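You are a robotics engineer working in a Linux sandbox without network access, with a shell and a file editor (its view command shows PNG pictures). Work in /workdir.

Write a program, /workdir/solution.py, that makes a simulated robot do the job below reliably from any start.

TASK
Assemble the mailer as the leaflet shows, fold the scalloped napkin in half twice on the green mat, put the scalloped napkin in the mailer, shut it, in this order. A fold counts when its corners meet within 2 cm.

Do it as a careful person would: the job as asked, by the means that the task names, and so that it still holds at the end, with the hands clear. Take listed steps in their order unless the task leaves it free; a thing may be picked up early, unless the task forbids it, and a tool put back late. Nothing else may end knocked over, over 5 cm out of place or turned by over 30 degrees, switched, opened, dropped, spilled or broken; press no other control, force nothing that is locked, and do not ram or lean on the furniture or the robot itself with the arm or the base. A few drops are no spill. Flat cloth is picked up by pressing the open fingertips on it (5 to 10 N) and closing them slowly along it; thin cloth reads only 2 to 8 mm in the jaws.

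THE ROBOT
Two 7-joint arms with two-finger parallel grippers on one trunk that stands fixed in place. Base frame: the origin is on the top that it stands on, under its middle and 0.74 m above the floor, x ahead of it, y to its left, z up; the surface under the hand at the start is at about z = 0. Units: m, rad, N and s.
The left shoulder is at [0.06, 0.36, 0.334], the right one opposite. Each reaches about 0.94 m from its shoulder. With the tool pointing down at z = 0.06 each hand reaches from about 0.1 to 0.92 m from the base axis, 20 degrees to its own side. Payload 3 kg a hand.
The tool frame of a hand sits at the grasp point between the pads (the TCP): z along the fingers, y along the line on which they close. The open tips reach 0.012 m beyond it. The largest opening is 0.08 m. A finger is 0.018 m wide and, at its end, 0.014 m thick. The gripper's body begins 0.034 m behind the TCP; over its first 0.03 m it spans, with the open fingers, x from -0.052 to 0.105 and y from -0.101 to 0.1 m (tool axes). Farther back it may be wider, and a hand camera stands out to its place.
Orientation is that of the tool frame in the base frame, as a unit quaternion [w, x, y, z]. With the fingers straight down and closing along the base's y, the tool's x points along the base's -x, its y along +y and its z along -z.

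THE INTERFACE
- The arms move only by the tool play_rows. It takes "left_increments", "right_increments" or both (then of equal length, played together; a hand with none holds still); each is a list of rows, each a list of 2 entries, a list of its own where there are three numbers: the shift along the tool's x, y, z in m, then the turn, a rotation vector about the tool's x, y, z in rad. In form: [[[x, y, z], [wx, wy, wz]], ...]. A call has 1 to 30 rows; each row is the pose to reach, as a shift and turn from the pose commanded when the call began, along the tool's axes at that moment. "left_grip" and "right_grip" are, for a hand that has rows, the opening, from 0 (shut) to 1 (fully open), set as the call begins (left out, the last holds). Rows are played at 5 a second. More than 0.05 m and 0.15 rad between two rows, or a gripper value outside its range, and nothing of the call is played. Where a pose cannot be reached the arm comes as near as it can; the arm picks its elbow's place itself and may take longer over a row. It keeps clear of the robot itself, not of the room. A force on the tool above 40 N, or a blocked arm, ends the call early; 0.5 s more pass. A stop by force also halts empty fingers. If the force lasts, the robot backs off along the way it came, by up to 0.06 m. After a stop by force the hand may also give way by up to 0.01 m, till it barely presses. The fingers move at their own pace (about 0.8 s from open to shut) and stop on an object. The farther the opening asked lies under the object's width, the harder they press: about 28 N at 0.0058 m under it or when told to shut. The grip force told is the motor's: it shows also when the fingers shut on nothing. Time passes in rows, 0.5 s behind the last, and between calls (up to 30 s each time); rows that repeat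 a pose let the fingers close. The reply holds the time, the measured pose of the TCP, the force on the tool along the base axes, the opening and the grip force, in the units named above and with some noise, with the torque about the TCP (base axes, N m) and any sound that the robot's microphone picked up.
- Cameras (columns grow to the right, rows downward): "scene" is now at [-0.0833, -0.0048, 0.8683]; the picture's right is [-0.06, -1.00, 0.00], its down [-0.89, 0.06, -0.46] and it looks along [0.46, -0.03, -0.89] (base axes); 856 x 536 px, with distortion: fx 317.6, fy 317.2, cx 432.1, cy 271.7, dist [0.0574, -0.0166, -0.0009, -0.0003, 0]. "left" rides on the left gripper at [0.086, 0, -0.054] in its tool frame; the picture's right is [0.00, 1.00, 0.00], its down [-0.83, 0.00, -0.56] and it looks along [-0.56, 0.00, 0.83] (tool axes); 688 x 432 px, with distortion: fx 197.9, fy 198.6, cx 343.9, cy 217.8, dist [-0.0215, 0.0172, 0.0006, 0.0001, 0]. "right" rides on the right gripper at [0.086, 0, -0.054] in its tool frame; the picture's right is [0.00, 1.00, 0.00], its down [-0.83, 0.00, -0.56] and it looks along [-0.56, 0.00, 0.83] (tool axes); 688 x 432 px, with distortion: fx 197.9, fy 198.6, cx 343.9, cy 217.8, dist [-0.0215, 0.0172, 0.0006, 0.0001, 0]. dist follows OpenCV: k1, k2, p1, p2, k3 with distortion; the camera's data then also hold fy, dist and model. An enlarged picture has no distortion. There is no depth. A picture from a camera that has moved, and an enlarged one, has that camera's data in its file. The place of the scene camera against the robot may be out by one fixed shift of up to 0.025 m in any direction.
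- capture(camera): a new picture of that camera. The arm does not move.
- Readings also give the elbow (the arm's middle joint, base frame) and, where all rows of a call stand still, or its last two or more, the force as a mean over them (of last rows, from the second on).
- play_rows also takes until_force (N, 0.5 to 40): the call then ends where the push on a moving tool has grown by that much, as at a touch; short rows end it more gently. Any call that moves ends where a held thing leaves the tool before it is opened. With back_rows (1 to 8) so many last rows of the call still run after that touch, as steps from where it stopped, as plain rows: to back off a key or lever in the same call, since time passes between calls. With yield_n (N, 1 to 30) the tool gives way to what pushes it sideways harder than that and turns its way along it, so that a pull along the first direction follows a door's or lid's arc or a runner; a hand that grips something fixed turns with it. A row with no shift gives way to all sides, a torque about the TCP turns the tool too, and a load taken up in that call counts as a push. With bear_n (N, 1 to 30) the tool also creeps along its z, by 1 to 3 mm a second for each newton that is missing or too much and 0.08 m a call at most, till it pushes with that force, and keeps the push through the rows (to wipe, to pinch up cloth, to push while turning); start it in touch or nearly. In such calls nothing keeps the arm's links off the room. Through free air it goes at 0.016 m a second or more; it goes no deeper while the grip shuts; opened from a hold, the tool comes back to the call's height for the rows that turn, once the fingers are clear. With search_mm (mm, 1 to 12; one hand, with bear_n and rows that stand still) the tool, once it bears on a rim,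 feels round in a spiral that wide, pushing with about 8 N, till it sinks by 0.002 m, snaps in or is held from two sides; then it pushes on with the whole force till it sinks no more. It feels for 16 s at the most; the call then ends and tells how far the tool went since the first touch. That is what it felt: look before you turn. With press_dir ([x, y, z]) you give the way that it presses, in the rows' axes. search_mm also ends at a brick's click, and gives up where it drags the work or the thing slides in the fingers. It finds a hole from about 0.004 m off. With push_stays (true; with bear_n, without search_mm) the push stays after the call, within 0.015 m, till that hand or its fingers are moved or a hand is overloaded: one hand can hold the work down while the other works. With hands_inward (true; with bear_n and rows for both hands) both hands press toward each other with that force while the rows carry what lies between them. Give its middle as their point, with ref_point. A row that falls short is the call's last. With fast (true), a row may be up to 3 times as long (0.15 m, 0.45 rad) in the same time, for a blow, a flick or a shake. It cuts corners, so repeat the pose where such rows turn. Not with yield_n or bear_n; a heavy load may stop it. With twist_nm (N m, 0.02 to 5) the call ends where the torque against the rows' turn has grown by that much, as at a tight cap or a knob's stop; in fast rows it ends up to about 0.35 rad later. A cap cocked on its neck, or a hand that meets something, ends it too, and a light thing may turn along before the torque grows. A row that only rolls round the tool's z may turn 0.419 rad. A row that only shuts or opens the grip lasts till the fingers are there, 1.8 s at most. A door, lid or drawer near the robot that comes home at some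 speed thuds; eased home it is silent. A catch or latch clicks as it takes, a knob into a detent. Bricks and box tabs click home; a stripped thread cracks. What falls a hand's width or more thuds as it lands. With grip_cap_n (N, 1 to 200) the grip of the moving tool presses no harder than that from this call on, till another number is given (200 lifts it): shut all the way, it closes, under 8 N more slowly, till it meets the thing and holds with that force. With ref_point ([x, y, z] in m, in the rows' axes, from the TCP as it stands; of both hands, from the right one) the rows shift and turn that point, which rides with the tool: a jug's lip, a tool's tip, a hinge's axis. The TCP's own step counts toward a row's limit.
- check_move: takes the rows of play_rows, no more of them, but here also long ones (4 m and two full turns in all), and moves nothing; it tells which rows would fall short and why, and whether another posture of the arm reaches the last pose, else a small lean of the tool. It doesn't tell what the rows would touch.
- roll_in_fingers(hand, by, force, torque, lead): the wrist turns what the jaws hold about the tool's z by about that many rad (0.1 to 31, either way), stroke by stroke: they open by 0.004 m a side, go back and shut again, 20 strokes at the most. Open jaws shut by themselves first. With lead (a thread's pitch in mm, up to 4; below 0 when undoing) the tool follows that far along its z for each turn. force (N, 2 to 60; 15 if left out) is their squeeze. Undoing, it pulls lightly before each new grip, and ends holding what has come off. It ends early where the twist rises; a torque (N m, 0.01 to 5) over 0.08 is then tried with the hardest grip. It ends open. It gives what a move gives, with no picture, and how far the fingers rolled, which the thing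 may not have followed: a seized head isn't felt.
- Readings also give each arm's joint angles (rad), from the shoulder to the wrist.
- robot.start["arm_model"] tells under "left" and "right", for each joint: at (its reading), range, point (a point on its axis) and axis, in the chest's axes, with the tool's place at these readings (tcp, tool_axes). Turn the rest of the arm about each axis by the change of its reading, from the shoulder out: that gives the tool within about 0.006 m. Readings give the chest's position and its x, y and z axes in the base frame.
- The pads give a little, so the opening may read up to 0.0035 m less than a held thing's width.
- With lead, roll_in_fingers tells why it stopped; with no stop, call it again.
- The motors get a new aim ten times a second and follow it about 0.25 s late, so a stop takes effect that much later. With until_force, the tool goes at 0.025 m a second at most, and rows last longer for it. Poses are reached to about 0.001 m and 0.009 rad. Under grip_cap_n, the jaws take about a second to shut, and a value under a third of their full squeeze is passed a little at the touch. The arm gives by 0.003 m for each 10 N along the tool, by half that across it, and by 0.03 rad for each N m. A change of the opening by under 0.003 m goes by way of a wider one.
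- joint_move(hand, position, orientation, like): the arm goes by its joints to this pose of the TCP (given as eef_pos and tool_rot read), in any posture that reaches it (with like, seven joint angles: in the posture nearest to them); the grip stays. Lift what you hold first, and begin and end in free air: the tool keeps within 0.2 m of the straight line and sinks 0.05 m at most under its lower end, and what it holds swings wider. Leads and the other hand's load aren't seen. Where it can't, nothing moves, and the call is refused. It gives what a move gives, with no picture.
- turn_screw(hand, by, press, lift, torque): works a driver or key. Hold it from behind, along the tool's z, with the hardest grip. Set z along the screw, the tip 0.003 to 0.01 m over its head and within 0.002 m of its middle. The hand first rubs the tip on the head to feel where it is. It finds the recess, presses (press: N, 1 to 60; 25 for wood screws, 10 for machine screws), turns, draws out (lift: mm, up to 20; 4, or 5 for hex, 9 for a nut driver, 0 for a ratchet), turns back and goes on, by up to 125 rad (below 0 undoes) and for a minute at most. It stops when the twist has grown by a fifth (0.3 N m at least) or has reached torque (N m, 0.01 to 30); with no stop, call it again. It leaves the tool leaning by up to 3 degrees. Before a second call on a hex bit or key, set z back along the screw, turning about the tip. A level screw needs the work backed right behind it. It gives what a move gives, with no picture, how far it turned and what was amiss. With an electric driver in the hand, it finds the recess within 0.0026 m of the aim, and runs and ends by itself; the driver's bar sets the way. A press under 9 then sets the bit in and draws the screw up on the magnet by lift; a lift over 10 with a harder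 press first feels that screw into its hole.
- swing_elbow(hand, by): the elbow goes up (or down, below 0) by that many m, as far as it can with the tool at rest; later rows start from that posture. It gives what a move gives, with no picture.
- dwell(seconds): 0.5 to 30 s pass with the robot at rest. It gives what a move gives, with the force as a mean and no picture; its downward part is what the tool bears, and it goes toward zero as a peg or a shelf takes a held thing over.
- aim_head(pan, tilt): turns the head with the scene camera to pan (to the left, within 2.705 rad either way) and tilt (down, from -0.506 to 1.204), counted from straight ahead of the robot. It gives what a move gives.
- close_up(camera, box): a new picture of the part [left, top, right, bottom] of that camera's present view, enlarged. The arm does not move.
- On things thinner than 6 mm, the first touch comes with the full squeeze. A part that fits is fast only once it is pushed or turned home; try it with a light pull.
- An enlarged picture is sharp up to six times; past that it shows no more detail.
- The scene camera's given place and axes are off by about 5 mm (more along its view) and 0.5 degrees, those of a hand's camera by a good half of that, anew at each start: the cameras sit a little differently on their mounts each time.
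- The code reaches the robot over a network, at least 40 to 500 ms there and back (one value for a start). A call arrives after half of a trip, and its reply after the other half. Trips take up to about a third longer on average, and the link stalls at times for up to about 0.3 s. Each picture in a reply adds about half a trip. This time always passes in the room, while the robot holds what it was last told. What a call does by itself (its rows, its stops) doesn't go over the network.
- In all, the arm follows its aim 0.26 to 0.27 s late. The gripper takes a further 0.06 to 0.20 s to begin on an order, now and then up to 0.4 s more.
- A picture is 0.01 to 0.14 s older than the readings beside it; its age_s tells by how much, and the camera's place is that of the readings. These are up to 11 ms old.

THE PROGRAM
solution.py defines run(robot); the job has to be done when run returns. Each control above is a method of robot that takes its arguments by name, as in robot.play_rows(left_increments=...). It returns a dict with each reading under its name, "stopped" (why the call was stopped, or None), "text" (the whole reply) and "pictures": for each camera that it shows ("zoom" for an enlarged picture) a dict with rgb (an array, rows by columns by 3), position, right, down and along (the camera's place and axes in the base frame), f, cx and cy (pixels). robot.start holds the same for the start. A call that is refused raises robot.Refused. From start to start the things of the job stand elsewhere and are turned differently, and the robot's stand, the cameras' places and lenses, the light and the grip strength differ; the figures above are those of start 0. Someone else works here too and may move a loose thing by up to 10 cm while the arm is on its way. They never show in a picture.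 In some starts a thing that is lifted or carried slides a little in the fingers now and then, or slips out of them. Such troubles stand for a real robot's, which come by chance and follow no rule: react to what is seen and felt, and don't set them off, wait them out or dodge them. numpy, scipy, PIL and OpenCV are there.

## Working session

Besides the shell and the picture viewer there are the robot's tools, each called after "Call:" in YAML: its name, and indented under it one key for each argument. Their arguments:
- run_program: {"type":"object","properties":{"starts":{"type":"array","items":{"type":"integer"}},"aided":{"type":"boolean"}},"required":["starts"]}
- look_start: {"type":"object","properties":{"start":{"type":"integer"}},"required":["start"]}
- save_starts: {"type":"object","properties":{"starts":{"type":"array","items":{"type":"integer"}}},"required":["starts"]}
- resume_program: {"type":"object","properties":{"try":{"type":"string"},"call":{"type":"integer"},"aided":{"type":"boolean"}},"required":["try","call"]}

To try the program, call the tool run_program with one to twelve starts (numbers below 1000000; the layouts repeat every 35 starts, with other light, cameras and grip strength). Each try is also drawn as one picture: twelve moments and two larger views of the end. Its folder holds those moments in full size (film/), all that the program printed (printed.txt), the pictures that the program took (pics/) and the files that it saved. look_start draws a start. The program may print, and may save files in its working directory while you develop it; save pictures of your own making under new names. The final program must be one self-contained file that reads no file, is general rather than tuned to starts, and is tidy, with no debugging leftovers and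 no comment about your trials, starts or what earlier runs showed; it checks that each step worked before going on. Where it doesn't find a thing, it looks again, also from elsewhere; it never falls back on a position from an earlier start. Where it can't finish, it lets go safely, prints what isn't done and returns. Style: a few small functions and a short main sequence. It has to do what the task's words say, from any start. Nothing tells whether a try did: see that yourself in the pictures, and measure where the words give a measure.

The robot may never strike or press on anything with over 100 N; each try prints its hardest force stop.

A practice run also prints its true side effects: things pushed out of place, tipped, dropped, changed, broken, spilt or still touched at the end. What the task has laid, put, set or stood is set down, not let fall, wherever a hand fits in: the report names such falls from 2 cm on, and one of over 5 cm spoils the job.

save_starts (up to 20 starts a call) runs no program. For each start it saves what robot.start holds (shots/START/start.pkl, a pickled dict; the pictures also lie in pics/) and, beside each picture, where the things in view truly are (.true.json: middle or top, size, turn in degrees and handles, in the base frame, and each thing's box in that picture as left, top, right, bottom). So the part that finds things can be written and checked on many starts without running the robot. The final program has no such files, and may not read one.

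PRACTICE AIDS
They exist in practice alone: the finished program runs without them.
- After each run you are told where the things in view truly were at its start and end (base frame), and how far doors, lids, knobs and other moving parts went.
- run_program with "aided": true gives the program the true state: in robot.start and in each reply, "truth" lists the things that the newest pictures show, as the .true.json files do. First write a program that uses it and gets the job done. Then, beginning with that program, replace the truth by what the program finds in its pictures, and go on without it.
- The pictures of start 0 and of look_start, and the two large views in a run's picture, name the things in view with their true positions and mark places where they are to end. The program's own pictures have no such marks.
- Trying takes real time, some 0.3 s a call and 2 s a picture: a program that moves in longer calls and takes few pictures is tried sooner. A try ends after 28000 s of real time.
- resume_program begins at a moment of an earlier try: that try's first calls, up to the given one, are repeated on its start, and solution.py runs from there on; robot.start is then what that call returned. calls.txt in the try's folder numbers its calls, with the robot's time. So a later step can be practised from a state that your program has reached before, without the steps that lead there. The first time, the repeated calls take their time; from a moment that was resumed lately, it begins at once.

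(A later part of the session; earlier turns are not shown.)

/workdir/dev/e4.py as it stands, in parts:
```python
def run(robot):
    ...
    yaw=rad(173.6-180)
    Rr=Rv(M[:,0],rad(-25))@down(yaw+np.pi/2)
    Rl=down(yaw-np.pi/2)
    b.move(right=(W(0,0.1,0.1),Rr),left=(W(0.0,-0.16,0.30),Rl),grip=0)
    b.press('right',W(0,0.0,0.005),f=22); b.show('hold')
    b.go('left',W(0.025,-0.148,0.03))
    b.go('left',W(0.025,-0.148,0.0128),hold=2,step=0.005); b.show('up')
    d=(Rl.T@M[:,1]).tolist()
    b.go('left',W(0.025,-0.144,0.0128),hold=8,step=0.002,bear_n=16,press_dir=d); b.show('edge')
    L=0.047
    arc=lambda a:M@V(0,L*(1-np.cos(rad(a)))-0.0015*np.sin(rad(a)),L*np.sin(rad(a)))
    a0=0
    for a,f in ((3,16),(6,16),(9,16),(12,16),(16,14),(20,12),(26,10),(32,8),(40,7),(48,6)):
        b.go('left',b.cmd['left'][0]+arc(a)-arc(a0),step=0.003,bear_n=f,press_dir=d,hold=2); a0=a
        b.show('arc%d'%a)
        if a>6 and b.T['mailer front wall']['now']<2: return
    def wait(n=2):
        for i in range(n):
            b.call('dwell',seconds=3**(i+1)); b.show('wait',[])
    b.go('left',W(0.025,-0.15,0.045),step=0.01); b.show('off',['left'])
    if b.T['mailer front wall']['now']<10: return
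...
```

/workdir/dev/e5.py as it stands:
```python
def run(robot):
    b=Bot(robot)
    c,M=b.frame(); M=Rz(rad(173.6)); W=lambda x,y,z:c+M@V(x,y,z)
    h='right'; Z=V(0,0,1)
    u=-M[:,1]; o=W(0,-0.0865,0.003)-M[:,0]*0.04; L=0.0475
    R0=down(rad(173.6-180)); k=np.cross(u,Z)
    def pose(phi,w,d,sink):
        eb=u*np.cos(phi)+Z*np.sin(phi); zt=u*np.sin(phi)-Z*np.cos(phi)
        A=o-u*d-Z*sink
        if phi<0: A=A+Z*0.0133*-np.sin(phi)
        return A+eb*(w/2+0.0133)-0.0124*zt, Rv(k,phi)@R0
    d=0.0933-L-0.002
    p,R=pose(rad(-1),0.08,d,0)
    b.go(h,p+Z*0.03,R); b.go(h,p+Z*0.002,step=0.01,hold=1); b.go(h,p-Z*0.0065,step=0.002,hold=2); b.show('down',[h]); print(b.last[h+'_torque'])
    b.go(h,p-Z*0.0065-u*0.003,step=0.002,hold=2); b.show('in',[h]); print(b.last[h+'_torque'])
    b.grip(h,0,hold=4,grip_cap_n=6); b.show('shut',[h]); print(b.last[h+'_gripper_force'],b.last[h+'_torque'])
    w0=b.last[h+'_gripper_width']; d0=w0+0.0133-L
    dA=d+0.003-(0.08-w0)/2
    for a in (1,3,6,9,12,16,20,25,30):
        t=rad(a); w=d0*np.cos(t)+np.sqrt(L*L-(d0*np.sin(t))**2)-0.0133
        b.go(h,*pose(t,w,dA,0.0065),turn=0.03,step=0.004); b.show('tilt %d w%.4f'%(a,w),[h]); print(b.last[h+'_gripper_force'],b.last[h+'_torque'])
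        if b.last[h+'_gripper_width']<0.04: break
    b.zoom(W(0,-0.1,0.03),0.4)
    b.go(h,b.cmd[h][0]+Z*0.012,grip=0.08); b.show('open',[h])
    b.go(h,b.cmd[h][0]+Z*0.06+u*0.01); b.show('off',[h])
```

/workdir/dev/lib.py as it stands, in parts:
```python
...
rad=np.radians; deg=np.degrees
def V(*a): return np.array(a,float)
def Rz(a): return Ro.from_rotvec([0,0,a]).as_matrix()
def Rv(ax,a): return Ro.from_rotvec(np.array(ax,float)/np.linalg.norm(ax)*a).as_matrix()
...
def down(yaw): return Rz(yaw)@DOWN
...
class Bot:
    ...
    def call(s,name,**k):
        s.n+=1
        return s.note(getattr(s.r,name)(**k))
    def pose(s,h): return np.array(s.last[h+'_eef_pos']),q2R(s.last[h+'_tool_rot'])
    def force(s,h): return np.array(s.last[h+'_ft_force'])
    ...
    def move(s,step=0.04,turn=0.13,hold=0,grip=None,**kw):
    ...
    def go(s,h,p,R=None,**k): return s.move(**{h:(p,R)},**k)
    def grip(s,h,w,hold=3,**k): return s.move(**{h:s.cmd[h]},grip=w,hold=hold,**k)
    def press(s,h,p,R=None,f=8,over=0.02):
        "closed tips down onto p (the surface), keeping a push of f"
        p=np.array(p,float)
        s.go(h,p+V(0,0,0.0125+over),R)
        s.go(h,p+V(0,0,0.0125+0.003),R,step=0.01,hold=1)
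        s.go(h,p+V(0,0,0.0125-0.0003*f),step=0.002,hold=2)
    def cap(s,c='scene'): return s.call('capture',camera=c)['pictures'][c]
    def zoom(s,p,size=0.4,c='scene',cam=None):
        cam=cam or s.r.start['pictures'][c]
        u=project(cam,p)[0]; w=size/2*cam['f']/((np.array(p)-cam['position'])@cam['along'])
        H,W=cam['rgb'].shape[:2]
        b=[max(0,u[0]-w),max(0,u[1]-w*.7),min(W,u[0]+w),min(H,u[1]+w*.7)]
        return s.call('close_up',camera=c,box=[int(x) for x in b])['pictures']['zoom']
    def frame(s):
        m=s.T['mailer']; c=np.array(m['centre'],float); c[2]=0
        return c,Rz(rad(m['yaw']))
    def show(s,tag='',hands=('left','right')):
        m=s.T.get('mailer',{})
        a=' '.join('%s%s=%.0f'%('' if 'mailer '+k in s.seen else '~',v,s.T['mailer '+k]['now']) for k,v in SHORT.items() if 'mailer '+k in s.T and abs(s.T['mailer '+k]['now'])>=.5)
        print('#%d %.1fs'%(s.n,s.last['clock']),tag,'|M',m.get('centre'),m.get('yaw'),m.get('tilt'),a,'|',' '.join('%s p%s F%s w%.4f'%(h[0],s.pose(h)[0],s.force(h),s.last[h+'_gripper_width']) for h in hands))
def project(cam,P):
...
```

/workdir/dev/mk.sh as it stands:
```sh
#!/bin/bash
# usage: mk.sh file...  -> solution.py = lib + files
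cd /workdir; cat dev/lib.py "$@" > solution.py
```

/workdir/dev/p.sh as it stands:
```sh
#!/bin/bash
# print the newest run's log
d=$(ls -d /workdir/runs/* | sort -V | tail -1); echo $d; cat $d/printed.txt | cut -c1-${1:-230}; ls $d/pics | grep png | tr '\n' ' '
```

Call:
run_program:
  starts: [12]
  aided: true

```text
start 12: the program ran to its end; ended at 21 s after 10 calls; force stops 1, the hardest at 40 N; side effects: post box is still touched; picture: runs/015_start12/film.png
truly, at the start (base frame, m): mailer middle [0.408, -0.252, 0.002], turned 174.0 degrees; scalloped napkin middle [0.366, 0.179, 0.003], its own corners [[0.237, 0.301, 0.004], [0.243, 0.056, 0.004], [0.49, 0.061, 0.004], [0.484, 0.305, 0.004]], 100% lying open; green mat top [0.37, 0.18, 0.003], turned -90.0 degrees; mailer inside top [0.408, -0.256, 0.003], turned 174.0 degrees; mailer leaflet middle [0.639, 0.206, 0.133], turned -88.0 degrees; mailer left outer wall middle [0.53, -0.265, 0.002], turned to 0.0 degrees (shut 90.0, open 0.0); mailer back wall middle [0.396, -0.362, 0.002], turned to -0.0 degrees (shut 90.0, open 0.0); mailer left wall top middle [0.557, -0.269, 0.002], turned to 0.0 degrees (shut 90.0, open 0.0); mailer front wall middle [0.421, -0.142, 0.002], turned to 0.0 degrees (shut 90.0, open 0.0); mailer left back ear middle [0.529, -0.375, 0.002], turned to 0.0 degrees (shut 90.0, open 0.0); mailer left inner wall middle [0.584, -0.271, 0.002], turned to 0.0 degrees (shut 90.0, open 0.0); mailer left front ear middle [0.553, -0.158, 0.002], turned to -0.0 degrees (shut 90.0, open 0.0); mailer right outer wall middle [0.287, -0.238, 0.002], turned to 0.0 degrees (shut 90.0, open 0.0); mailer right wall top middle [0.259, -0.235, 0.002], turned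 to 0.0 degrees (shut 90.0, open 0.0); mailer right back ear middle [0.263, -0.346, 0.002], turned to 0.0 degrees (shut 90.0, open 0.0); mailer right front ear middle [0.287, -0.128, 0.002], turned to -0.0 degrees (shut 90.0, open 0.0)
truly, at the end (base frame, m): mailer middle [0.408, -0.259, 0.002], turned 174.0 degrees; scalloped napkin middle [0.366, 0.179, 0.003], its own corners [[0.237, 0.301, 0.004], [0.243, 0.056, 0.004], [0.49, 0.061, 0.004], [0.484, 0.305, 0.004]], 100% lying open; green mat top [0.37, 0.18, 0.003], turned -90.0 degrees; mailer inside top [0.408, -0.263, 0.003], turned 174.0 degrees; mailer front wall middle [0.42, -0.149, 0.002], turned to 0.0 degrees (shut 90.0, open 0.0); mailer right front ear middle [0.287, -0.136, 0.002], turned to 0.0 degrees (shut 90.0, open 0.0); mailer back wall middle [0.397, -0.369, 0.002], turned to -0.0 degrees (shut 90.0, open 0.0); mailer right outer wall middle [0.287, -0.246, 0.002], turned to 0.0 degrees (shut 90.0, open 0.0); mailer left outer wall middle [0.53, -0.272, 0.002], turned to 0.0 degrees (shut 90.0, open 0.0); mailer right wall top middle [0.259, -0.243, 0.002], turned to -0.0 degrees (shut 90.0, open 0.0); mailer left wall top middle [0.557, -0.275, 0.002], turned to 0.0 degrees (shut 90.0, open 0.0); mailer left front ear middle [0.553, -0.164, 0.002], turned to 0.0 degrees (shut 90.0, open 0.0); mailer right back ear middle [0.264, -0.354, 0.002], turned to 0.0 degrees (shut 90.0, open 0.0); mailer right inner wall middle [0.233, -0.24, 0.002], turned to -0.0 degrees (shut 90.0, open 0.0); mailer left back ear middle [0.53, -0.382, 0.002], turned to 0.0 degrees (shut 90.0, open 0.0); mailer left inner wall middle [0.584, -0.277, 0.002], turned to -0.0 degrees (shut 90.0, open 0.0)
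truly, parts that move: mailer left outer wall turns from 90 (shut) to 0 (open) degrees: 0 at the start, 0 to 0.1 on the way, 0 at the end; mailer back wall turns from 90 (shut) to 0 (open) degrees: -0 at the start, -0 to -0 on the way, -0 at the end; mailer left wall top turns from 90 (shut) to 0 (open) degrees: 0 at the start, 0 to 0 on the way, 0 at the end; mailer front wall turns from 90 (shut) to 0 (open) degrees: 0 at the start, 0 to 0 on the way, 0 at the end; mailer left back ear turns from 90 (shut) to 0 (open) degrees: 0 at the start, 0 to 0 on the way, 0 at the end; mailer left inner wall turns from 90 (shut) to 0 (open) degrees: 0 at the start, 0 to 0 on the way, -0 at the end; mailer left front ear turns from 90 (shut) to 0 (open) degrees: -0 at the start, -0 to -0 on the way, 0 at the end; mailer right outer wall turns from 90 (shut) to 0 (open) degrees: 0 at the start, 0 to 0 on the way, 0 at the end
#4 9.7s hold |M [0.408, -0.252, 0.002] 174.0 0  | l p[ 0.4274 -0.0925  0.2991] F[-0.5 -0.3  0.3] w0.0001 r p[ 0.4083 -0.2533  0.0175] F[-5.   2.1 23.8] w0.0002
#6 14.2s up |M [0.408, -0.252, 0.002] 174.0 0  | l p[ 0.3998 -0.1028  0.0127] F[-0.5  0.1 -0.5] w0.0001 r p[ 0.4084 -0.2533  0.0175] F[-5.1  1.3 24.8] w0.0002
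   #7 stopped in row 3 (right hand): the force on the tool passed its limit at 40 N (the readings are from after the stop); the commanded pose is now the measured one
#7 15.6s edge |M [0.409, -0.256, 0.002] 174.0 0  | l p[ 0.3991 -0.1076  0.0131] F[-0.4  0.2  0.1] w0.0001 r p[ 0.4082 -0.2536  0.018 ] F[ 0.5  0.  -0.6] w0.0002
#8 17.1s arc3 |M [0.408, -0.259, 0.002] 174.0 0  | l p[ 0.3981 -0.1234  0.0153] F[ 0.1 -0.1  0.3] w0.0001 r p[ 0.4084 -0.2536  0.0179] F[-0.2  0.1  0.5] w0.0002
#9 18.7s arc6 |M [0.408, -0.259, 0.002] 174.0 0  | l p[ 0.3956 -0.1417  0.018 ] F[-1.4 -0.4 -0.7] w0.0001 r p[ 0.4084 -0.2536  0.0179] F[-1.1 -0.1  0.6] w0.0002
#10 20.4s arc9 |M [0.408, -0.259, 0.002] 174.0 0  | l p[ 0.3935 -0.159   0.0198] F[ 0.2 -0.9  0.5] w0.0001 r p[ 0.4084 -0.2536  0.0179] F[0.3 0.7 0.9] w0.0002
```

```bash
cd /workdir; dev/p.sh | head -14 | sed 's/|M \[[^]]*\]//; s/w0.000[0-9]//g'
```

```text
/workdir/runs/015_start12
#4 9.7s hold  174.0 0  | l p[ 0.4274 -0.0925  0.2991] F[-0.5 -0.3  0.3]  r p[ 0.4083 -0.2533  0.0175] F[-5.   2.1 23.8] 
#6 14.2s up  174.0 0  | l p[ 0.3998 -0.1028  0.0127] F[-0.5  0.1 -0.5]  r p[ 0.4084 -0.2533  0.0175] F[-5.1  1.3 24.8] 
   #7 stopped in row 3 (right hand): the force on the tool passed its limit at 40 N (the readings are from after the stop); the commanded pose is now the measured one
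#7 15.6s edge  174.0 0  | l p[ 0.3991 -0.1076  0.0131] F[-0.4  0.2  0.1]  r p[ 0.4082 -0.2536  0.018 ] F[ 0.5  0.  -0.6] 
#8 17.1s arc3  174.0 0  | l p[ 0.3981 -0.1234  0.0153] F[ 0.1 -0.1  0.3]  r p[ 0.4084 -0.2536  0.0179] F[-0.2  0.1  0.5] 
#9 18.7s arc6  174.0 0  | l p[ 0.3956 -0.1417  0.018 ] F[-1.4 -0.4 -0.7]  r p[ 0.4084 -0.2536  0.0179] F[-1.1 -0.1  0.6] 
#10 20.4s arc9  174.0 0  | l p[ 0.3935 -0.159   0.0198] F[ 0.2 -0.9  0.5]  r p[ 0.4084 -0.2536  0.0179] F[0.3 0.7 0.9] 
000_left.png 000_right.png 000_scene.png 
```

```bash
cd /workdir; python3 - <<'E'
s=open('dev/e4.py').read()
s=s.replace("f=22","f=17").replace("hold=8,step=0.002,bear_n=16,press_dir=d); b.show('edge')","""hold=4,step=0.002,bear_n=5,press_dir=d); b.show('edge')
    for f in (10,15): b.go('left',b.cmd['left'][0],hold=4,bear_n=f,press_dir=d); b.show('edge')""").replace("(3,16),(6,16),(9,16),(12,16)","(3,15),(6,15),(9,15),(12,15)")
open('dev/e4.py','w').write(s)
s=open('dev/lib.py').read()
s=s.replace("'%s p%s F%s w%.4f'%(h[0],s.pose(h)[0],s.force(h),s.last[h+'_gripper_width'])","'%s p%s F%s w%.1f'%(h[0],np.round(s.pose(h)[0]*1000,1),s.force(h),1000*s.last[h+'_gripper_width'])")
s=s.replace("m.get('centre'),m.get('yaw'),m.get('tilt'),a","'%d,%d'%tuple(np.round(np.array(m.get('centre',[0,0]))[:2]*1000)),int(m.get('yaw',0)),m.get('tilt'),a")
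open('dev/lib.py','w').write(s)
E
dev/mk.sh dev/e4.py
```

```text
(no output)
```

Call:
run_program:
  starts: [12]
  aided: true

```text
start 12: the program ran to its end; ended at 25 s after 12 calls; force stops 1, the hardest at 40 N; side effects: post box is still touched; picture: runs/016_start12/film.png
truly, at the start (base frame, m): mailer middle [0.408, -0.252, 0.002], turned 174.0 degrees; scalloped napkin middle [0.366, 0.179, 0.003], its own corners [[0.237, 0.301, 0.004], [0.243, 0.056, 0.004], [0.49, 0.061, 0.004], [0.484, 0.305, 0.004]], 100% lying open; green mat top [0.37, 0.18, 0.003], turned -90.0 degrees; mailer inside top [0.408, -0.256, 0.003], turned 174.0 degrees; mailer leaflet middle [0.639, 0.206, 0.133], turned -88.0 degrees; mailer left outer wall middle [0.53, -0.265, 0.002], turned to 0.0 degrees (shut 90.0, open 0.0); mailer back wall middle [0.396, -0.362, 0.002], turned to -0.0 degrees (shut 90.0, open 0.0); mailer left wall top middle [0.557, -0.269, 0.002], turned to 0.0 degrees (shut 90.0, open 0.0); mailer front wall middle [0.421, -0.142, 0.002], turned to 0.0 degrees (shut 90.0, open 0.0); mailer left back ear middle [0.529, -0.375, 0.002], turned to 0.0 degrees (shut 90.0, open 0.0); mailer left inner wall middle [0.584, -0.271, 0.002], turned to 0.0 degrees (shut 90.0, open 0.0); mailer left front ear middle [0.553, -0.158, 0.002], turned to -0.0 degrees (shut 90.0, open 0.0); mailer right outer wall middle [0.287, -0.238, 0.002], turned to 0.0 degrees (shut 90.0, open 0.0); mailer right wall top middle [0.259, -0.235, 0.002], turned to 0.0 degrees (shut 90.0, open 0.0); mailer right back ear middle [0.263, -0.346, 0.002], turned to 0.0 degrees (shut 90.0, open 0.0); mailer right front ear middle [0.287, -0.128, 0.002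], turned to -0.0 degrees (shut 90.0, open 0.0)
truly, at the end (base frame, m): mailer middle [0.407, -0.273, 0.002], turned 175.0 degrees; scalloped napkin middle [0.366, 0.179, 0.003], its own corners [[0.237, 0.301, 0.004], [0.243, 0.056, 0.004], [0.49, 0.061, 0.004], [0.484, 0.305, 0.004]], 100% lying open; green mat top [0.37, 0.18, 0.003], turned -90.0 degrees; mailer inside top [0.407, -0.277, 0.003], turned 175.0 degrees; mailer front wall middle [0.417, -0.164, 0.002], turned to 0.7 degrees (shut 90.0, open 0.0); mailer right front ear middle [0.284, -0.152, 0.002], turned to 0.0 degrees (shut 90.0, open 0.0); mailer left outer wall middle [0.529, -0.285, 0.002], turned to 0.0 degrees (shut 90.0, open 0.0); mailer right outer wall middle [0.285, -0.262, 0.002], turned to -0.0 degrees (shut 90.0, open 0.0); mailer back wall middle [0.397, -0.384, 0.002], turned to -0.0 degrees (shut 90.0, open 0.0); mailer left wall top middle [0.556, -0.287, 0.002], turned to -0.0 degrees (shut 90.0, open 0.0); mailer right wall top middle [0.258, -0.26, 0.002], turned to 0.0 degrees (shut 90.0, open 0.0); mailer left front ear middle [0.55, -0.177, 0.002], turned to 0.0 degrees (shut 90.0, open 0.0); mailer left inner wall middle [0.583, -0.289, 0.002], turned to -0.0 degrees (shut 90.0, open 0.0); mailer right inner wall middle [0.231, -0.257, 0.002], turned to 0.0 degrees (shut 90.0, open 0.0); mailer left back ear middle [0.531, -0.394, 0.002], turned to 0.0 degrees (shut 90.0, open 0.0); mailer right back ear middle [0.264, -0.37, 0.002], turned to 0.0 degrees (shut 90.0, open 0.0)
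truly, parts that move: mailer left outer wall turns from 90 (shut) to 0 (open) degrees: 0 at the start, 0 to 0 on the way, 0 at the end; mailer back wall turns from 90 (shut) to 0 (open) degrees: -0 at the start, -0 to -0 on the way, -0 at the end; mailer left wall top turns from 90 (shut) to 0 (open) degrees: 0 at the start, 0 to 0 on the way, -0 at the end; mailer front wall turns from 90 (shut) to 0 (open) degrees: 0 at the start, 0 to 0.7 on the way, 0.7 at the end; mailer left back ear turns from 90 (shut) to 0 (open) degrees: 0 at the start, 0 to 0 on the way, 0 at the end; mailer left inner wall turns from 90 (shut) to 0 (open) degrees: 0 at the start, 0 to 0 on the way, -0 at the end; mailer left front ear turns from 90 (shut) to 0 (open) degrees: -0 at the start, -0 to -0 on the way, 0 at the end; mailer right outer wall turns from 90 (shut) to 0 (open) degrees: 0 at the start, 0 to 0 on the way, -0 at the end
#4 9.7s hold |M 408,-252 174 0  | l p[427.5 -92.5 299.1] F[-0.5 -0.3  0.3] w0.1 r p[ 408.3 -253.2   17.6] F[-3.7  1.6 16.9] w0.2
#6 14.2s up |M 408,-252 174 0  | l p[ 399.6 -103.    12.6] F[ 0.4 -0.2  0.1] w0.1 r p[ 408.3 -253.2   17.6] F[-3.   0.9 17.1] w0.2
#7 16.4s edge |M 409,-253 174 0  | l p[ 399.7 -107.8   12.7] F[1.  4.6 0. ] w0.1 r p[ 408.7 -253.7   17.6] F[-2.3 -0.7 16.4] w0.2
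#8 18.2s edge |M 409,-254 174 0  | l p[ 399.3 -109.3   12.9] F[1.3 9.9 2. ] w0.1 r p[ 408.7 -254.4   17.6] F[-2.7 -1.6 17.6] w0.2
   #9 stopped in row 3 (right hand): the force on the tool passed its limit at 40 N (the readings are from after the stop); the commanded pose is now the measured one
#9 19.7s edge |M 408,-259 174 0  | l p[ 399.3 -110.3   13. ] F[ 0.6 -0.3  0.1] w0.1 r p[ 408.7 -254.6   17.9] F[0.3 0.3 0.7] w0.2
#10 21.2s arc3 |M 407,-271 175 0  | l p[ 397.7 -126.3   15.2] F[0.  0.7 0.1] w0.1 r p[ 409.2 -255.3   18. ] F[-0.1 -0.3 -0.3] w0.2
#11 22.8s arc6 |M 407,-273 175 0 F=1 | l p[ 396.  -141.    17.5] F[ 0.1  0.  -0.4] w0.1 r p[ 409.2 -255.2   18. ] F[0.3 0.2 0.7] w0.2
#12 24.3s arc9 |M 407,-273 175 0 F=1 | l p[ 394.3 -157.5   19.6] F[ 0.2  0.4 -0.3] w0.1 r p[ 409.2 -255.2   18. ] F[-0.1 -0.4 -0.1] w0.2
```

```bash
cd /workdir; dev/p.sh | head -14
```

```text
/workdir/runs/016_start12
#4 9.7s hold |M 408,-252 174 0  | l p[427.5 -92.5 299.1] F[-0.5 -0.3  0.3] w0.1 r p[ 408.3 -253.2   17.6] F[-3.7  1.6 16.9] w0.2
#6 14.2s up |M 408,-252 174 0  | l p[ 399.6 -103.    12.6] F[ 0.4 -0.2  0.1] w0.1 r p[ 408.3 -253.2   17.6] F[-3.   0.9 17.1] w0.2
#7 16.4s edge |M 409,-253 174 0  | l p[ 399.7 -107.8   12.7] F[1.  4.6 0. ] w0.1 r p[ 408.7 -253.7   17.6] F[-2.3 -0.7 16.4] w0.2
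#8 18.2s edge |M 409,-254 174 0  | l p[ 399.3 -109.3   12.9] F[1.3 9.9 2. ] w0.1 r p[ 408.7 -254.4   17.6] F[-2.7 -1.6 17.6] w0.2
   #9 stopped in row 3 (right hand): the force on the tool passed its limit at 40 N (the readings are from after the stop); the commanded pose is now the measured one
#9 19.7s edge |M 408,-259 174 0  | l p[ 399.3 -110.3   13. ] F[ 0.6 -0.3  0.1] w0.1 r p[ 408.7 -254.6   17.9] F[0.3 0.3 0.7] w0.2
#10 21.2s arc3 |M 407,-271 175 0  | l p[ 397.7 -126.3   15.2] F[0.  0.7 0.1] w0.1 r p[ 409.2 -255.3   18. ] F[-0.1 -0.3 -0.3] w0.2
#11 22.8s arc6 |M 407,-273 175 0 F=1 | l p[ 396.  -141.    17.5] F[ 0.1  0.  -0.4] w0.1 r p[ 409.2 -255.2   18. ] F[0.3 0.2 0.7] w0.2
#12 24.3s arc9 |M 407,-273 175 0 F=1 | l p[ 394.3 -157.5   19.6] F[ 0.2  0.4 -0.3] w0.1 r p[ 409.2 -255.2   18. ] F[-0.1 -0.4 -0.1] w0.2
000_left.png 000_right.png 000_scene.png 
```

```bash
cd /workdir
python3 - <<'E'
s=open('dev/e5.py').read()
s=s.replace("0.0065","0.0095").replace("grip_cap_n=6","grip_cap_n=16").replace("p-Z*0.0095-u*0.003","p-Z*0.0095-u*0.001").replace("d+0.003","d+0.001").replace("(1,3,6,9,12,16,20,25,30)","(0.5,2,3.5,5,7,9,12,16,20,25,30)").replace("-M[:,0]*0.04","-M[:,0]*0.025")
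s=s.replace("b.show('tilt %d w%.4f'%(a,w),[h]); print(b.last[h+'_gripper_force'],b.last[h+'_torque'])","b.show('tilt %d w%.4f g%.1f T%.2f'%(a,w,b.last[h+'_gripper_force'],b.last[h+'_torque'][0]),[h])")
open('dev/e5.py','w').write(s)
E
dev/mk.sh dev/e5.py
```

```text
(no output)
```

Call:
run_program:
  starts: [12]
  aided: true

```text
start 12: the program ran to its end; ended at 28 s after 14 calls; force stops 0; side effects: none; picture: runs/017_start12/film.png
truly, at the start (base frame, m): mailer middle [0.408, -0.252, 0.002], turned 174.0 degrees; scalloped napkin middle [0.366, 0.179, 0.003], its own corners [[0.237, 0.301, 0.004], [0.243, 0.056, 0.004], [0.49, 0.061, 0.004], [0.484, 0.305, 0.004]], 100% lying open; green mat top [0.37, 0.18, 0.003], turned -90.0 degrees; mailer inside top [0.408, -0.256, 0.003], turned 174.0 degrees; mailer leaflet middle [0.639, 0.206, 0.133], turned -88.0 degrees; mailer left outer wall middle [0.53, -0.265, 0.002], turned to 0.0 degrees (shut 90.0, open 0.0); mailer back wall middle [0.396, -0.362, 0.002], turned to -0.0 degrees (shut 90.0, open 0.0); mailer left wall top middle [0.557, -0.269, 0.002], turned to 0.0 degrees (shut 90.0, open 0.0); mailer front wall middle [0.421, -0.142, 0.002], turned to 0.0 degrees (shut 90.0, open 0.0); mailer left back ear middle [0.529, -0.375, 0.002], turned to 0.0 degrees (shut 90.0, open 0.0); mailer left inner wall middle [0.584, -0.271, 0.002], turned to 0.0 degrees (shut 90.0, open 0.0); mailer left front ear middle [0.553, -0.158, 0.002], turned to -0.0 degrees (shut 90.0, open 0.0); mailer right outer wall middle [0.287, -0.238, 0.002], turned to 0.0 degrees (shut 90.0, open 0.0); mailer right wall top middle [0.259, -0.235, 0.002], turned to 0.0 degrees (shut 90.0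, open 0.0); mailer right back ear middle [0.263, -0.346, 0.002], turned to 0.0 degrees (shut 90.0, open 0.0); mailer right front ear middle [0.287, -0.128, 0.002], turned to -0.0 degrees (shut 90.0, open 0.0)
truly, at the end (base frame, m): mailer middle [0.411, -0.235, 0.002], turned 174.0 degrees; scalloped napkin middle [0.366, 0.179, 0.003], its own corners [[0.237, 0.301, 0.004], [0.243, 0.056, 0.004], [0.49, 0.061, 0.004], [0.484, 0.305, 0.004]], 100% lying open; green mat top [0.37, 0.18, 0.003], turned -90.0 degrees; mailer inside top [0.411, -0.239, 0.003], turned 174.0 degrees; mailer front wall middle [0.423, -0.125, 0.002], turned to 0.1 degrees (shut 90.0, open 0.0); mailer left front ear middle [0.556, -0.14, 0.002], turned to 0.1 degrees (shut 90.0, open 0.0); mailer left outer wall middle [0.533, -0.248, 0.002], turned to 0.1 degrees (shut 90.0, open 0.0); mailer left wall top middle [0.56, -0.251, 0.002], turned to -0.0 degrees (shut 90.0, open 0.0); mailer right front ear middle [0.29, -0.112, 0.002], turned to 0.2 degrees (shut 90.0, open 0.0); mailer right outer wall middle [0.289, -0.222, 0.002], turned to 0.1 degrees (shut 90.0, open 0.0); mailer left inner wall middle [0.587, -0.254, 0.002], turned to -0.0 degrees (shut 90.0, open 0.0); mailer right wall top middle [0.262, -0.219, 0.002], turned to -0.0 degrees (shut 90.0, open 0.0); mailer back wall middle [0.399, -0.345, 0.002], turned to -0.0 degrees (shut 90.0, open 0.0); mailer right inner wall middle [0.235, -0.216, 0.002], turned to -0.0 degrees (shut 90.0, open 0.0); mailer left back ear middle [0.533, -0.358, 0.002], turned to 0.1 degrees (shut 90.0, open 0.0); mailer right back ear middle [0.267, -0.329, 0.002], turned to 0.1 degrees (shut 90.0, open 0.0)
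truly, parts that move: mailer left outer wall turns from 90 (shut) to 0 (open) degrees: 0 at the start, 0 to 0.2 on the way, 0.1 at the end; mailer back wall turns from 90 (shut) to 0 (open) degrees: -0 at the start, -0 to 0.1 on the way, -0 at the end; mailer left wall top turns from 90 (shut) to 0 (open) degrees: 0 at the start, 0 to 0 on the way, -0 at the end; mailer front wall turns from 90 (shut) to 0 (open) degrees: 0 at the start, 0 to 8.5 on the way, 0.1 at the end; mailer left back ear turns from 90 (shut) to 0 (open) degrees: 0 at the start, 0 to 0.1 on the way, 0.1 at the end; mailer left inner wall turns from 90 (shut) to 0 (open) degrees: 0 at the start, 0 to 0 on the way, -0 at the end; mailer left front ear turns from 90 (shut) to 0 (open) degrees: -0 at the start, -0 to 0.1 on the way, 0.1 at the end; mailer right outer wall turns from 90 (shut) to 0 (open) degrees: 0 at the start, 0 to 0.6 on the way, 0.1 at the end
#3 6.8s down |M 409,-252 174 0  | r p[ 443.1 -158.9   13.7] F[-5.5 -2.8 22.2] w79.9
[-0.35, 0.13, -0.1]
#4 8.4s in |M 409,-252 174 0  | r p[ 443.1 -158.9   13.7] F[-5.7  0.8 22.1] w79.9
[-0.37, 0.13, -0.13]
#5 15.1s shut |M 409,-253 174 0  | r p[ 443.9 -158.    13.7] F[-4.2  4.1 19.9] w72.5
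13.9 [-0.62, 0.2, -0.06]
#6 16.2s tilt 0 w0.0725 g13.3 T-0.76 |M 409,-253 174 0 F=2 | r p[ 444.  -158.3   14.3] F[-3.2  2.6 20.4] w72.4
#7 17.9s tilt 2 w0.0725 g15.3 T-0.76 |M 409,-253 174 0 F=4 | r p[ 444.  -158.5   15.7] F[-2.3  4.6 18.9] w71.9
#8 19.0s tilt 3 w0.0724 g14.3 T-0.78 |M 409,-253 174 0 F=7 | r p[ 444.  -159.3   16.8] F[-1.6  6.5 17. ] w71.5
#9 20.7s tilt 5 w0.0722 g16.4 T-0.80 |M 409,-254 173 0 F=8 ro=1 | r p[ 444.6 -159.7   17.6] F[-2.3  5.6 17.6] w70.0
#10 22.8s tilt 7 w0.0720 g2.1 T-0.66 |M 410,-251 173 0 ro=0 | r p[ 444.1 -164.3   18.3] F[-1.7 -5.3 17.7] w51.1
#11 24.2s tilt 9 w0.0716 g1.8 T-0.41 |M 411,-243 174 0  | r p[ 444.4 -164.9   18.4] F[ 0.9 -3.8 11.6] w26.8
#13 26.5s open |M 411,-235 174 0  | r p[ 443.1 -164.    26.6] F[ 0.   0.4 -0.6] w79.8
#14 28.0s off |M 411,-235 174 0  | r p[ 444.6 -154.1   86. ] F[-0.2  0.5 -0.2] w79.8
```

```bash
cd /workdir
python3 - <<'E'
s=open('dev/e5.py').read()
i=s.index("    for a in (0.5"); j=s.index("    b.zoom")
s=s[:i]+"""    wf=lambda t:d0*np.cos(t)+np.sqrt(L*L-(d0*np.sin(t))**2)-0.0133
    b.move(right=[pose(rad(a),wf(rad(a)),dA,0.0095) for a in (4,10,16,22)],turn=0.15); b.show('tilt w%.4f g%.1f T%.2f'%(wf(rad(22)),b.last[h+'_gripper_force'],b.last[h+'_torque'][0]),[h])
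"""+s[j:]
s=s.replace("grip_cap_n=16","grip_cap_n=12").replace("b.grip(h,0,hold=4","b.grip(h,0,hold=0")
open('dev/e5.py','w').write(s)
E
dev/mk.sh dev/e5.py
```

```text
(no output)
```

Call:
run_program:
  starts: [12]
  aided: true

```text
start 12: the program ran to its end; ended at 21 s after 9 calls; force stops 1, the hardest at 40 N; side effects: none; picture: runs/018_start12/film.png
truly, at the start (base frame, m): mailer middle [0.408, -0.252, 0.002], turned 174.0 degrees; scalloped napkin middle [0.366, 0.179, 0.003], its own corners [[0.237, 0.301, 0.004], [0.243, 0.056, 0.004], [0.49, 0.061, 0.004], [0.484, 0.305, 0.004]], 100% lying open; green mat top [0.37, 0.18, 0.003], turned -90.0 degrees; mailer inside top [0.408, -0.256, 0.003], turned 174.0 degrees; mailer leaflet middle [0.639, 0.206, 0.133], turned -88.0 degrees; mailer left outer wall middle [0.53, -0.265, 0.002], turned to 0.0 degrees (shut 90.0, open 0.0); mailer back wall middle [0.396, -0.362, 0.002], turned to -0.0 degrees (shut 90.0, open 0.0); mailer left wall top middle [0.557, -0.269, 0.002], turned to 0.0 degrees (shut 90.0, open 0.0); mailer front wall middle [0.421, -0.142, 0.002], turned to 0.0 degrees (shut 90.0, open 0.0); mailer left back ear middle [0.529, -0.375, 0.002], turned to 0.0 degrees (shut 90.0, open 0.0); mailer left inner wall middle [0.584, -0.271, 0.002], turned to 0.0 degrees (shut 90.0, open 0.0); mailer left front ear middle [0.553, -0.158, 0.002], turned to -0.0 degrees (shut 90.0, open 0.0); mailer right outer wall middle [0.287, -0.238, 0.002], turned to 0.0 degrees (shut 90.0, open 0.0); mailer right wall top middle [0.259, -0.235, 0.002], turned to 0.0 degrees (shut 90.0, open 0.0); mailer right back ear middle [0.263, -0.346, 0.002], turned to 0.0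 degrees (shut 90.0, open 0.0); mailer right front ear middle [0.287, -0.128, 0.002], turned to -0.0 degrees (shut 90.0, open 0.0)
truly, at the end (base frame, m): mailer middle [0.41, -0.247, 0.002], turned 174.0 degrees; scalloped napkin middle [0.366, 0.179, 0.003], its own corners [[0.237, 0.301, 0.004], [0.243, 0.056, 0.004], [0.49, 0.061, 0.004], [0.484, 0.305, 0.004]], 100% lying open; green mat top [0.37, 0.18, 0.003], turned -90.0 degrees; mailer inside top [0.41, -0.251, 0.003], turned 174.0 degrees; mailer front wall middle [0.423, -0.138, 0.002], turned to 0.1 degrees (shut 90.0, open 0.0); mailer left front ear middle [0.556, -0.153, 0.002], turned to 0.0 degrees (shut 90.0, open 0.0); mailer left outer wall middle [0.532, -0.261, 0.002], turned to 0.0 degrees (shut 90.0, open 0.0); mailer left wall top middle [0.559, -0.264, 0.002], turned to -0.0 degrees (shut 90.0, open 0.0); mailer right front ear middle [0.289, -0.124, 0.002], turned to 0.0 degrees (shut 90.0, open 0.0); mailer right outer wall middle [0.289, -0.234, 0.002], turned to 0.1 degrees (shut 90.0, open 0.0); mailer left inner wall middle [0.586, -0.267, 0.002], turned to -0.0 degrees (shut 90.0, open 0.0); mailer right wall top middle [0.261, -0.231, 0.002], turned to 0.0 degrees (shut 90.0, open 0.0); mailer back wall middle [0.398, -0.357, 0.002], turned to -0.0 degrees (shut 90.0, open 0.0); mailer right inner wall middle [0.235, -0.228, 0.002], turned to 0.0 degrees (shut 90.0, open 0.0); mailer left back ear middle [0.531, -0.371, 0.002], turned to 0.0 degrees (shut 90.0, open 0.0); mailer leaflet middle [0.639, 0.206, 0.133], turned -88.0 degrees
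truly, parts that move: mailer left outer wall turns from 90 (shut) to 0 (open) degrees: 0 at the start, 0 to 0 on the way, 0 at the end; mailer back wall turns from 90 (shut) to 0 (open) degrees: -0 at the start, -0 to -0 on the way, -0 at the end; mailer left wall top turns from 90 (shut) to 0 (open) degrees: 0 at the start, 0 to 0 on the way, -0 at the end; mailer front wall turns from 90 (shut) to 0 (open) degrees: 0 at the start, 0 to 0.1 on the way, 0.1 at the end; mailer left back ear turns from 90 (shut) to 0 (open) degrees: 0 at the start, 0 to 0 on the way, 0 at the end; mailer left inner wall turns from 90 (shut) to 0 (open) degrees: 0 at the start, 0 to 0 on the way, -0 at the end; mailer left front ear turns from 90 (shut) to 0 (open) degrees: -0 at the start, -0 to -0 on the way, 0 at the end; mailer right outer wall turns from 90 (shut) to 0 (open) degrees: 0 at the start, 0 to 0.1 on the way, 0.1 at the end
#3 6.8s down |M 409,-252 174 0  | r p[ 443.1 -158.9   13.7] F[-5.5 -2.8 22.2] w79.9
[-0.35, 0.13, -0.1]
#4 8.4s in |M 409,-252 174 0  | r p[ 443.1 -158.9   13.7] F[-5.7  0.8 22.1] w79.9
[-0.37, 0.13, -0.13]
#5 14.3s shut |M 409,-252 174 0  | r p[ 443.4 -159.    13.7] F[-5.8  0.2 22.1] w77.2
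10.0 [-0.37, 0.2, -0.02]
   #6 stopped in row 4 (right hand): the force on the tool passed its limit at 40 N (the readings are from after the stop); the commanded pose is now the measured one
#6 17.2s tilt w0.0713 g0.0 T-0.13 |M 410,-247 174 0  | r p[ 443.1 -173.3   27.9] F[-0.8 -1.3  2.2] w49.9
#8 19.5s open |M 410,-247 174 0  | r p[ 442.6 -173.2   39.7] F[-0.5 -0.4 -0.1] w80.1
#9 21.1s off |M 410,-247 174 0  | r p[ 443.5 -163.2   99.5] F[ 0.2  0.6 -0.1] w80.1
```

```bash
cd /workdir
cat > dev/e4.py <<'E'
def run(robot):
    b=Bot(robot)
    c,M=b.frame(); M=Rz(rad(173.6)); W=lambda x,y,z:c+M@V(x,y,z)
    yaw=rad(173.6-180)
    Rr=Rv(M[:,0],rad(-10))@down(yaw+np.pi/2)
    Rl=down(yaw-np.pi/2)
    b.move(right=(W(0,0.1,0.1),Rr),left=(W(0.0,-0.16,0.30),Rl),grip=0)
    b.press('right',W(0.02,0.045,0.004),f=18); b.show('hold')
    b.go('left',W(0.025,-0.148,0.03))
    b.go('left',W(0.025,-0.148,0.0126),hold=2,step=0.005); b.show('up')
    d=(Rl.T@M[:,1]).tolist()
    b.go('left',W(0.025,-0.144,0.0126),hold=4,step=0.002,bear_n=5,press_dir=d); b.show('edge')
    b.go('left',b.cmd['left'][0],hold=3,bear_n=9,press_dir=d); b.show('edge')
    L=0.047
    arc=lambda a:M@V(0,L*(1-np.cos(rad(a)))-0.0015*np.sin(rad(a)),L*np.sin(rad(a)))
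    p=b.cmd['left'][0]
    b.move(left=[(p+arc(a),None) for a in (8,16,24)]); b.show('arc')
    b.zoom(W(0,-0.1,0.03),0.4)
    b.show('arc')
    if b.T['mailer front wall']['now']<5: return
    for a in (32,40,48):
        b.go('left',p+arc(a)); b.show('arc')
    def wait(n=2):
        for i in range(n):
            b.call('dwell',seconds=3**(i+1)); b.show('wait',[])
    b.go('left',W(0.025,-0.15,0.045),step=0.01); b.show('off',['left'])
    if b.T['mailer front wall']['now']<10: return
    Rr=Rv(M[:,0],rad(-25))@down(yaw+np.pi/2)
    b.go('right',W(0,0.05,0.04));b.press('right',W(0,0.06,0.005),Rr,f=15); b.show('hold')
    b.go('left',W(0.025,-0.14,0.035))
    for y,z in ((-0.115,0.05),(-0.096,0.045),(-0.085,0.04),(-0.075,0.04),(-0.065,0.035)):
        b.go('left',W(0.025,y,z),step=0.006,hold=8); b.show('push',['left'])
        b.go('left',W(0.025,-0.135,0.045),step=0.01); b.show('off',[])
    wait(3)
    b.cap()
E
dev/mk.sh dev/e4.py
```

```text
(no output)
```

Call:
run_program:
  starts: [12]
  aided: true

```text
start 12: the program ran to its end; ended at 19 s after 10 calls; force stops 1, the hardest at 40 N; side effects: post box is still touched; picture: runs/019_start12/film.png
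truly, at the start (base frame, m): mailer middle [0.408, -0.252, 0.002], turned 174.0 degrees; scalloped napkin middle [0.366, 0.179, 0.003], its own corners [[0.237, 0.301, 0.004], [0.243, 0.056, 0.004], [0.49, 0.061, 0.004], [0.484, 0.305, 0.004]], 100% lying open; green mat top [0.37, 0.18, 0.003], turned -90.0 degrees; mailer inside top [0.408, -0.256, 0.003], turned 174.0 degrees; mailer leaflet middle [0.639, 0.206, 0.133], turned -88.0 degrees; mailer left outer wall middle [0.53, -0.265, 0.002], turned to 0.0 degrees (shut 90.0, open 0.0); mailer back wall middle [0.396, -0.362, 0.002], turned to -0.0 degrees (shut 90.0, open 0.0); mailer left wall top middle [0.557, -0.269, 0.002], turned to 0.0 degrees (shut 90.0, open 0.0); mailer front wall middle [0.421, -0.142, 0.002], turned to 0.0 degrees (shut 90.0, open 0.0); mailer left back ear middle [0.529, -0.375, 0.002], turned to 0.0 degrees (shut 90.0, open 0.0); mailer left inner wall middle [0.584, -0.271, 0.002], turned to 0.0 degrees (shut 90.0, open 0.0); mailer left front ear middle [0.553, -0.158, 0.002], turned to -0.0 degrees (shut 90.0, open 0.0); mailer right outer wall middle [0.287, -0.238, 0.002], turned to 0.0 degrees (shut 90.0, open 0.0); mailer right wall top middle [0.259, -0.235, 0.002], turned to 0.0 degrees (shut 90.0, open 0.0); mailer right back ear middle [0.263, -0.346, 0.002], turned to 0.0 degrees (shut 90.0, open 0.0); mailer right front ear middle [0.287, -0.128, 0.002], turned to -0.0 degrees (shut 90.0, open 0.0)
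truly, at the end (base frame, m): mailer middle [0.408, -0.262, 0.002], turned 174.0 degrees; scalloped napkin middle [0.366, 0.179, 0.003], its own corners [[0.237, 0.301, 0.004], [0.243, 0.056, 0.004], [0.49, 0.061, 0.004], [0.484, 0.305, 0.004]], 100% lying open; green mat top [0.37, 0.18, 0.003], turned -90.0 degrees; mailer inside top [0.408, -0.266, 0.003], turned 174.0 degrees; mailer front wall middle [0.42, -0.152, 0.002], turned to 0.2 degrees (shut 90.0, open 0.0); mailer back wall middle [0.396, -0.372, 0.002], turned to -0.0 degrees (shut 90.0, open 0.0); mailer right outer wall middle [0.286, -0.249, 0.002], turned to 0.0 degrees (shut 90.0, open 0.0); mailer right front ear middle [0.287, -0.139, 0.002], turned to 0.0 degrees (shut 90.0, open 0.0); mailer right wall top middle [0.259, -0.246, 0.002], turned to -0.0 degrees (shut 90.0, open 0.0); mailer right back ear middle [0.263, -0.356, 0.002], turned to 0.0 degrees (shut 90.0, open 0.0); mailer left outer wall middle [0.53, -0.275, 0.002], turned to 0.0 degrees (shut 90.0, open 0.0); mailer right inner wall middle [0.232, -0.243, 0.002], turned to -0.0 degrees (shut 90.0, open 0.0); mailer left front ear middle [0.553, -0.167, 0.002], turned to 0.0 degrees (shut 90.0, open 0.0); mailer left back ear middle [0.53, -0.385, 0.002], turned to 0.0 degrees (shut 90.0, open 0.0); mailer left wall top middle [0.557, -0.278, 0.002], turned to -0.0 degrees (shut 90.0, open 0.0); mailer lid middle [0.385, -0.48, 0.002], turned to 0.0 degrees (shut 90.0, open 0.0)
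truly, parts that move: mailer left outer wall turns from 90 (shut) to 0 (open) degrees: 0 at the start, 0 to 0 on the way, 0 at the end; mailer back wall turns from 90 (shut) to 0 (open) degrees: -0 at the start, -0 to -0 on the way, -0 at the end; mailer left wall top turns from 90 (shut) to 0 (open) degrees: 0 at the start, 0 to 0 on the way, -0 at the end; mailer front wall turns from 90 (shut) to 0 (open) degrees: 0 at the start, 0 to 0.2 on the way, 0.2 at the end; mailer left back ear turns from 90 (shut) to 0 (open) degrees: 0 at the start, 0 to 0 on the way, 0 at the end; mailer left inner wall turns from 90 (shut) to 0 (open) degrees: 0 at the start, 0 to 0 on the way, 0 at the end; mailer left front ear turns from 90 (shut) to 0 (open) degrees: -0 at the start, -0 to -0 on the way, 0 at the end; mailer right outer wall turns from 90 (shut) to 0 (open) degrees: 0 at the start, 0 to 0 on the way, 0 at the end
#4 9.0s hold |M 408,-252 174 0  | l p[427.7 -93.1 299.4] F[ 0.4 -0.1 -0.2] w0.1 r p[ 383.8 -294.2   16.2] F[-3.1  3.5 20.5] w0.2
#6 13.6s up |M 408,-252 174 0  | l p[ 399.4 -102.6   12.5] F[-0.2 -1.  -0.9] w0.1 r p[ 383.9 -294.3   16.2] F[-3.2  3.4 20.9] w0.2
   #7 stopped in row 4 (right hand): the force on the tool passed its limit at 40 N (the readings are from after the stop); the commanded pose is now the measured one
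#7 15.2s edge |M 409,-254 174 0  | l p[ 399.4 -107.3   12.9] F[ 0.2 -0.6  0.1] w0.1 r p[ 383.7 -294.2   16.9] F[0.6 0.6 0.1] w0.2
#8 16.9s edge |M 408,-262 174 0  | l p[ 398.1 -116.7   12.9] F[0.3 1.4 0.8] w0.1 r p[ 383.8 -294.3   16.5] F[-0.1  0.8  1.7] w0.2
#9 18.3s arc |M 408,-262 174 0  | l p[ 398.  -117.2   21. ] F[ 0.1 -0.5  0.3] w0.1 r p[ 383.8 -294.1   16.5] F[-0.6  0.   1.7] w0.2
#10 18.3s arc |M 408,-262 174 0  | l p[ 398.  -117.2   21. ] F[ 0.1 -0.5  0.3] w0.1 r p[ 383.8 -294.1   16.5] F[-0.6  0.   1.7] w0.2
```

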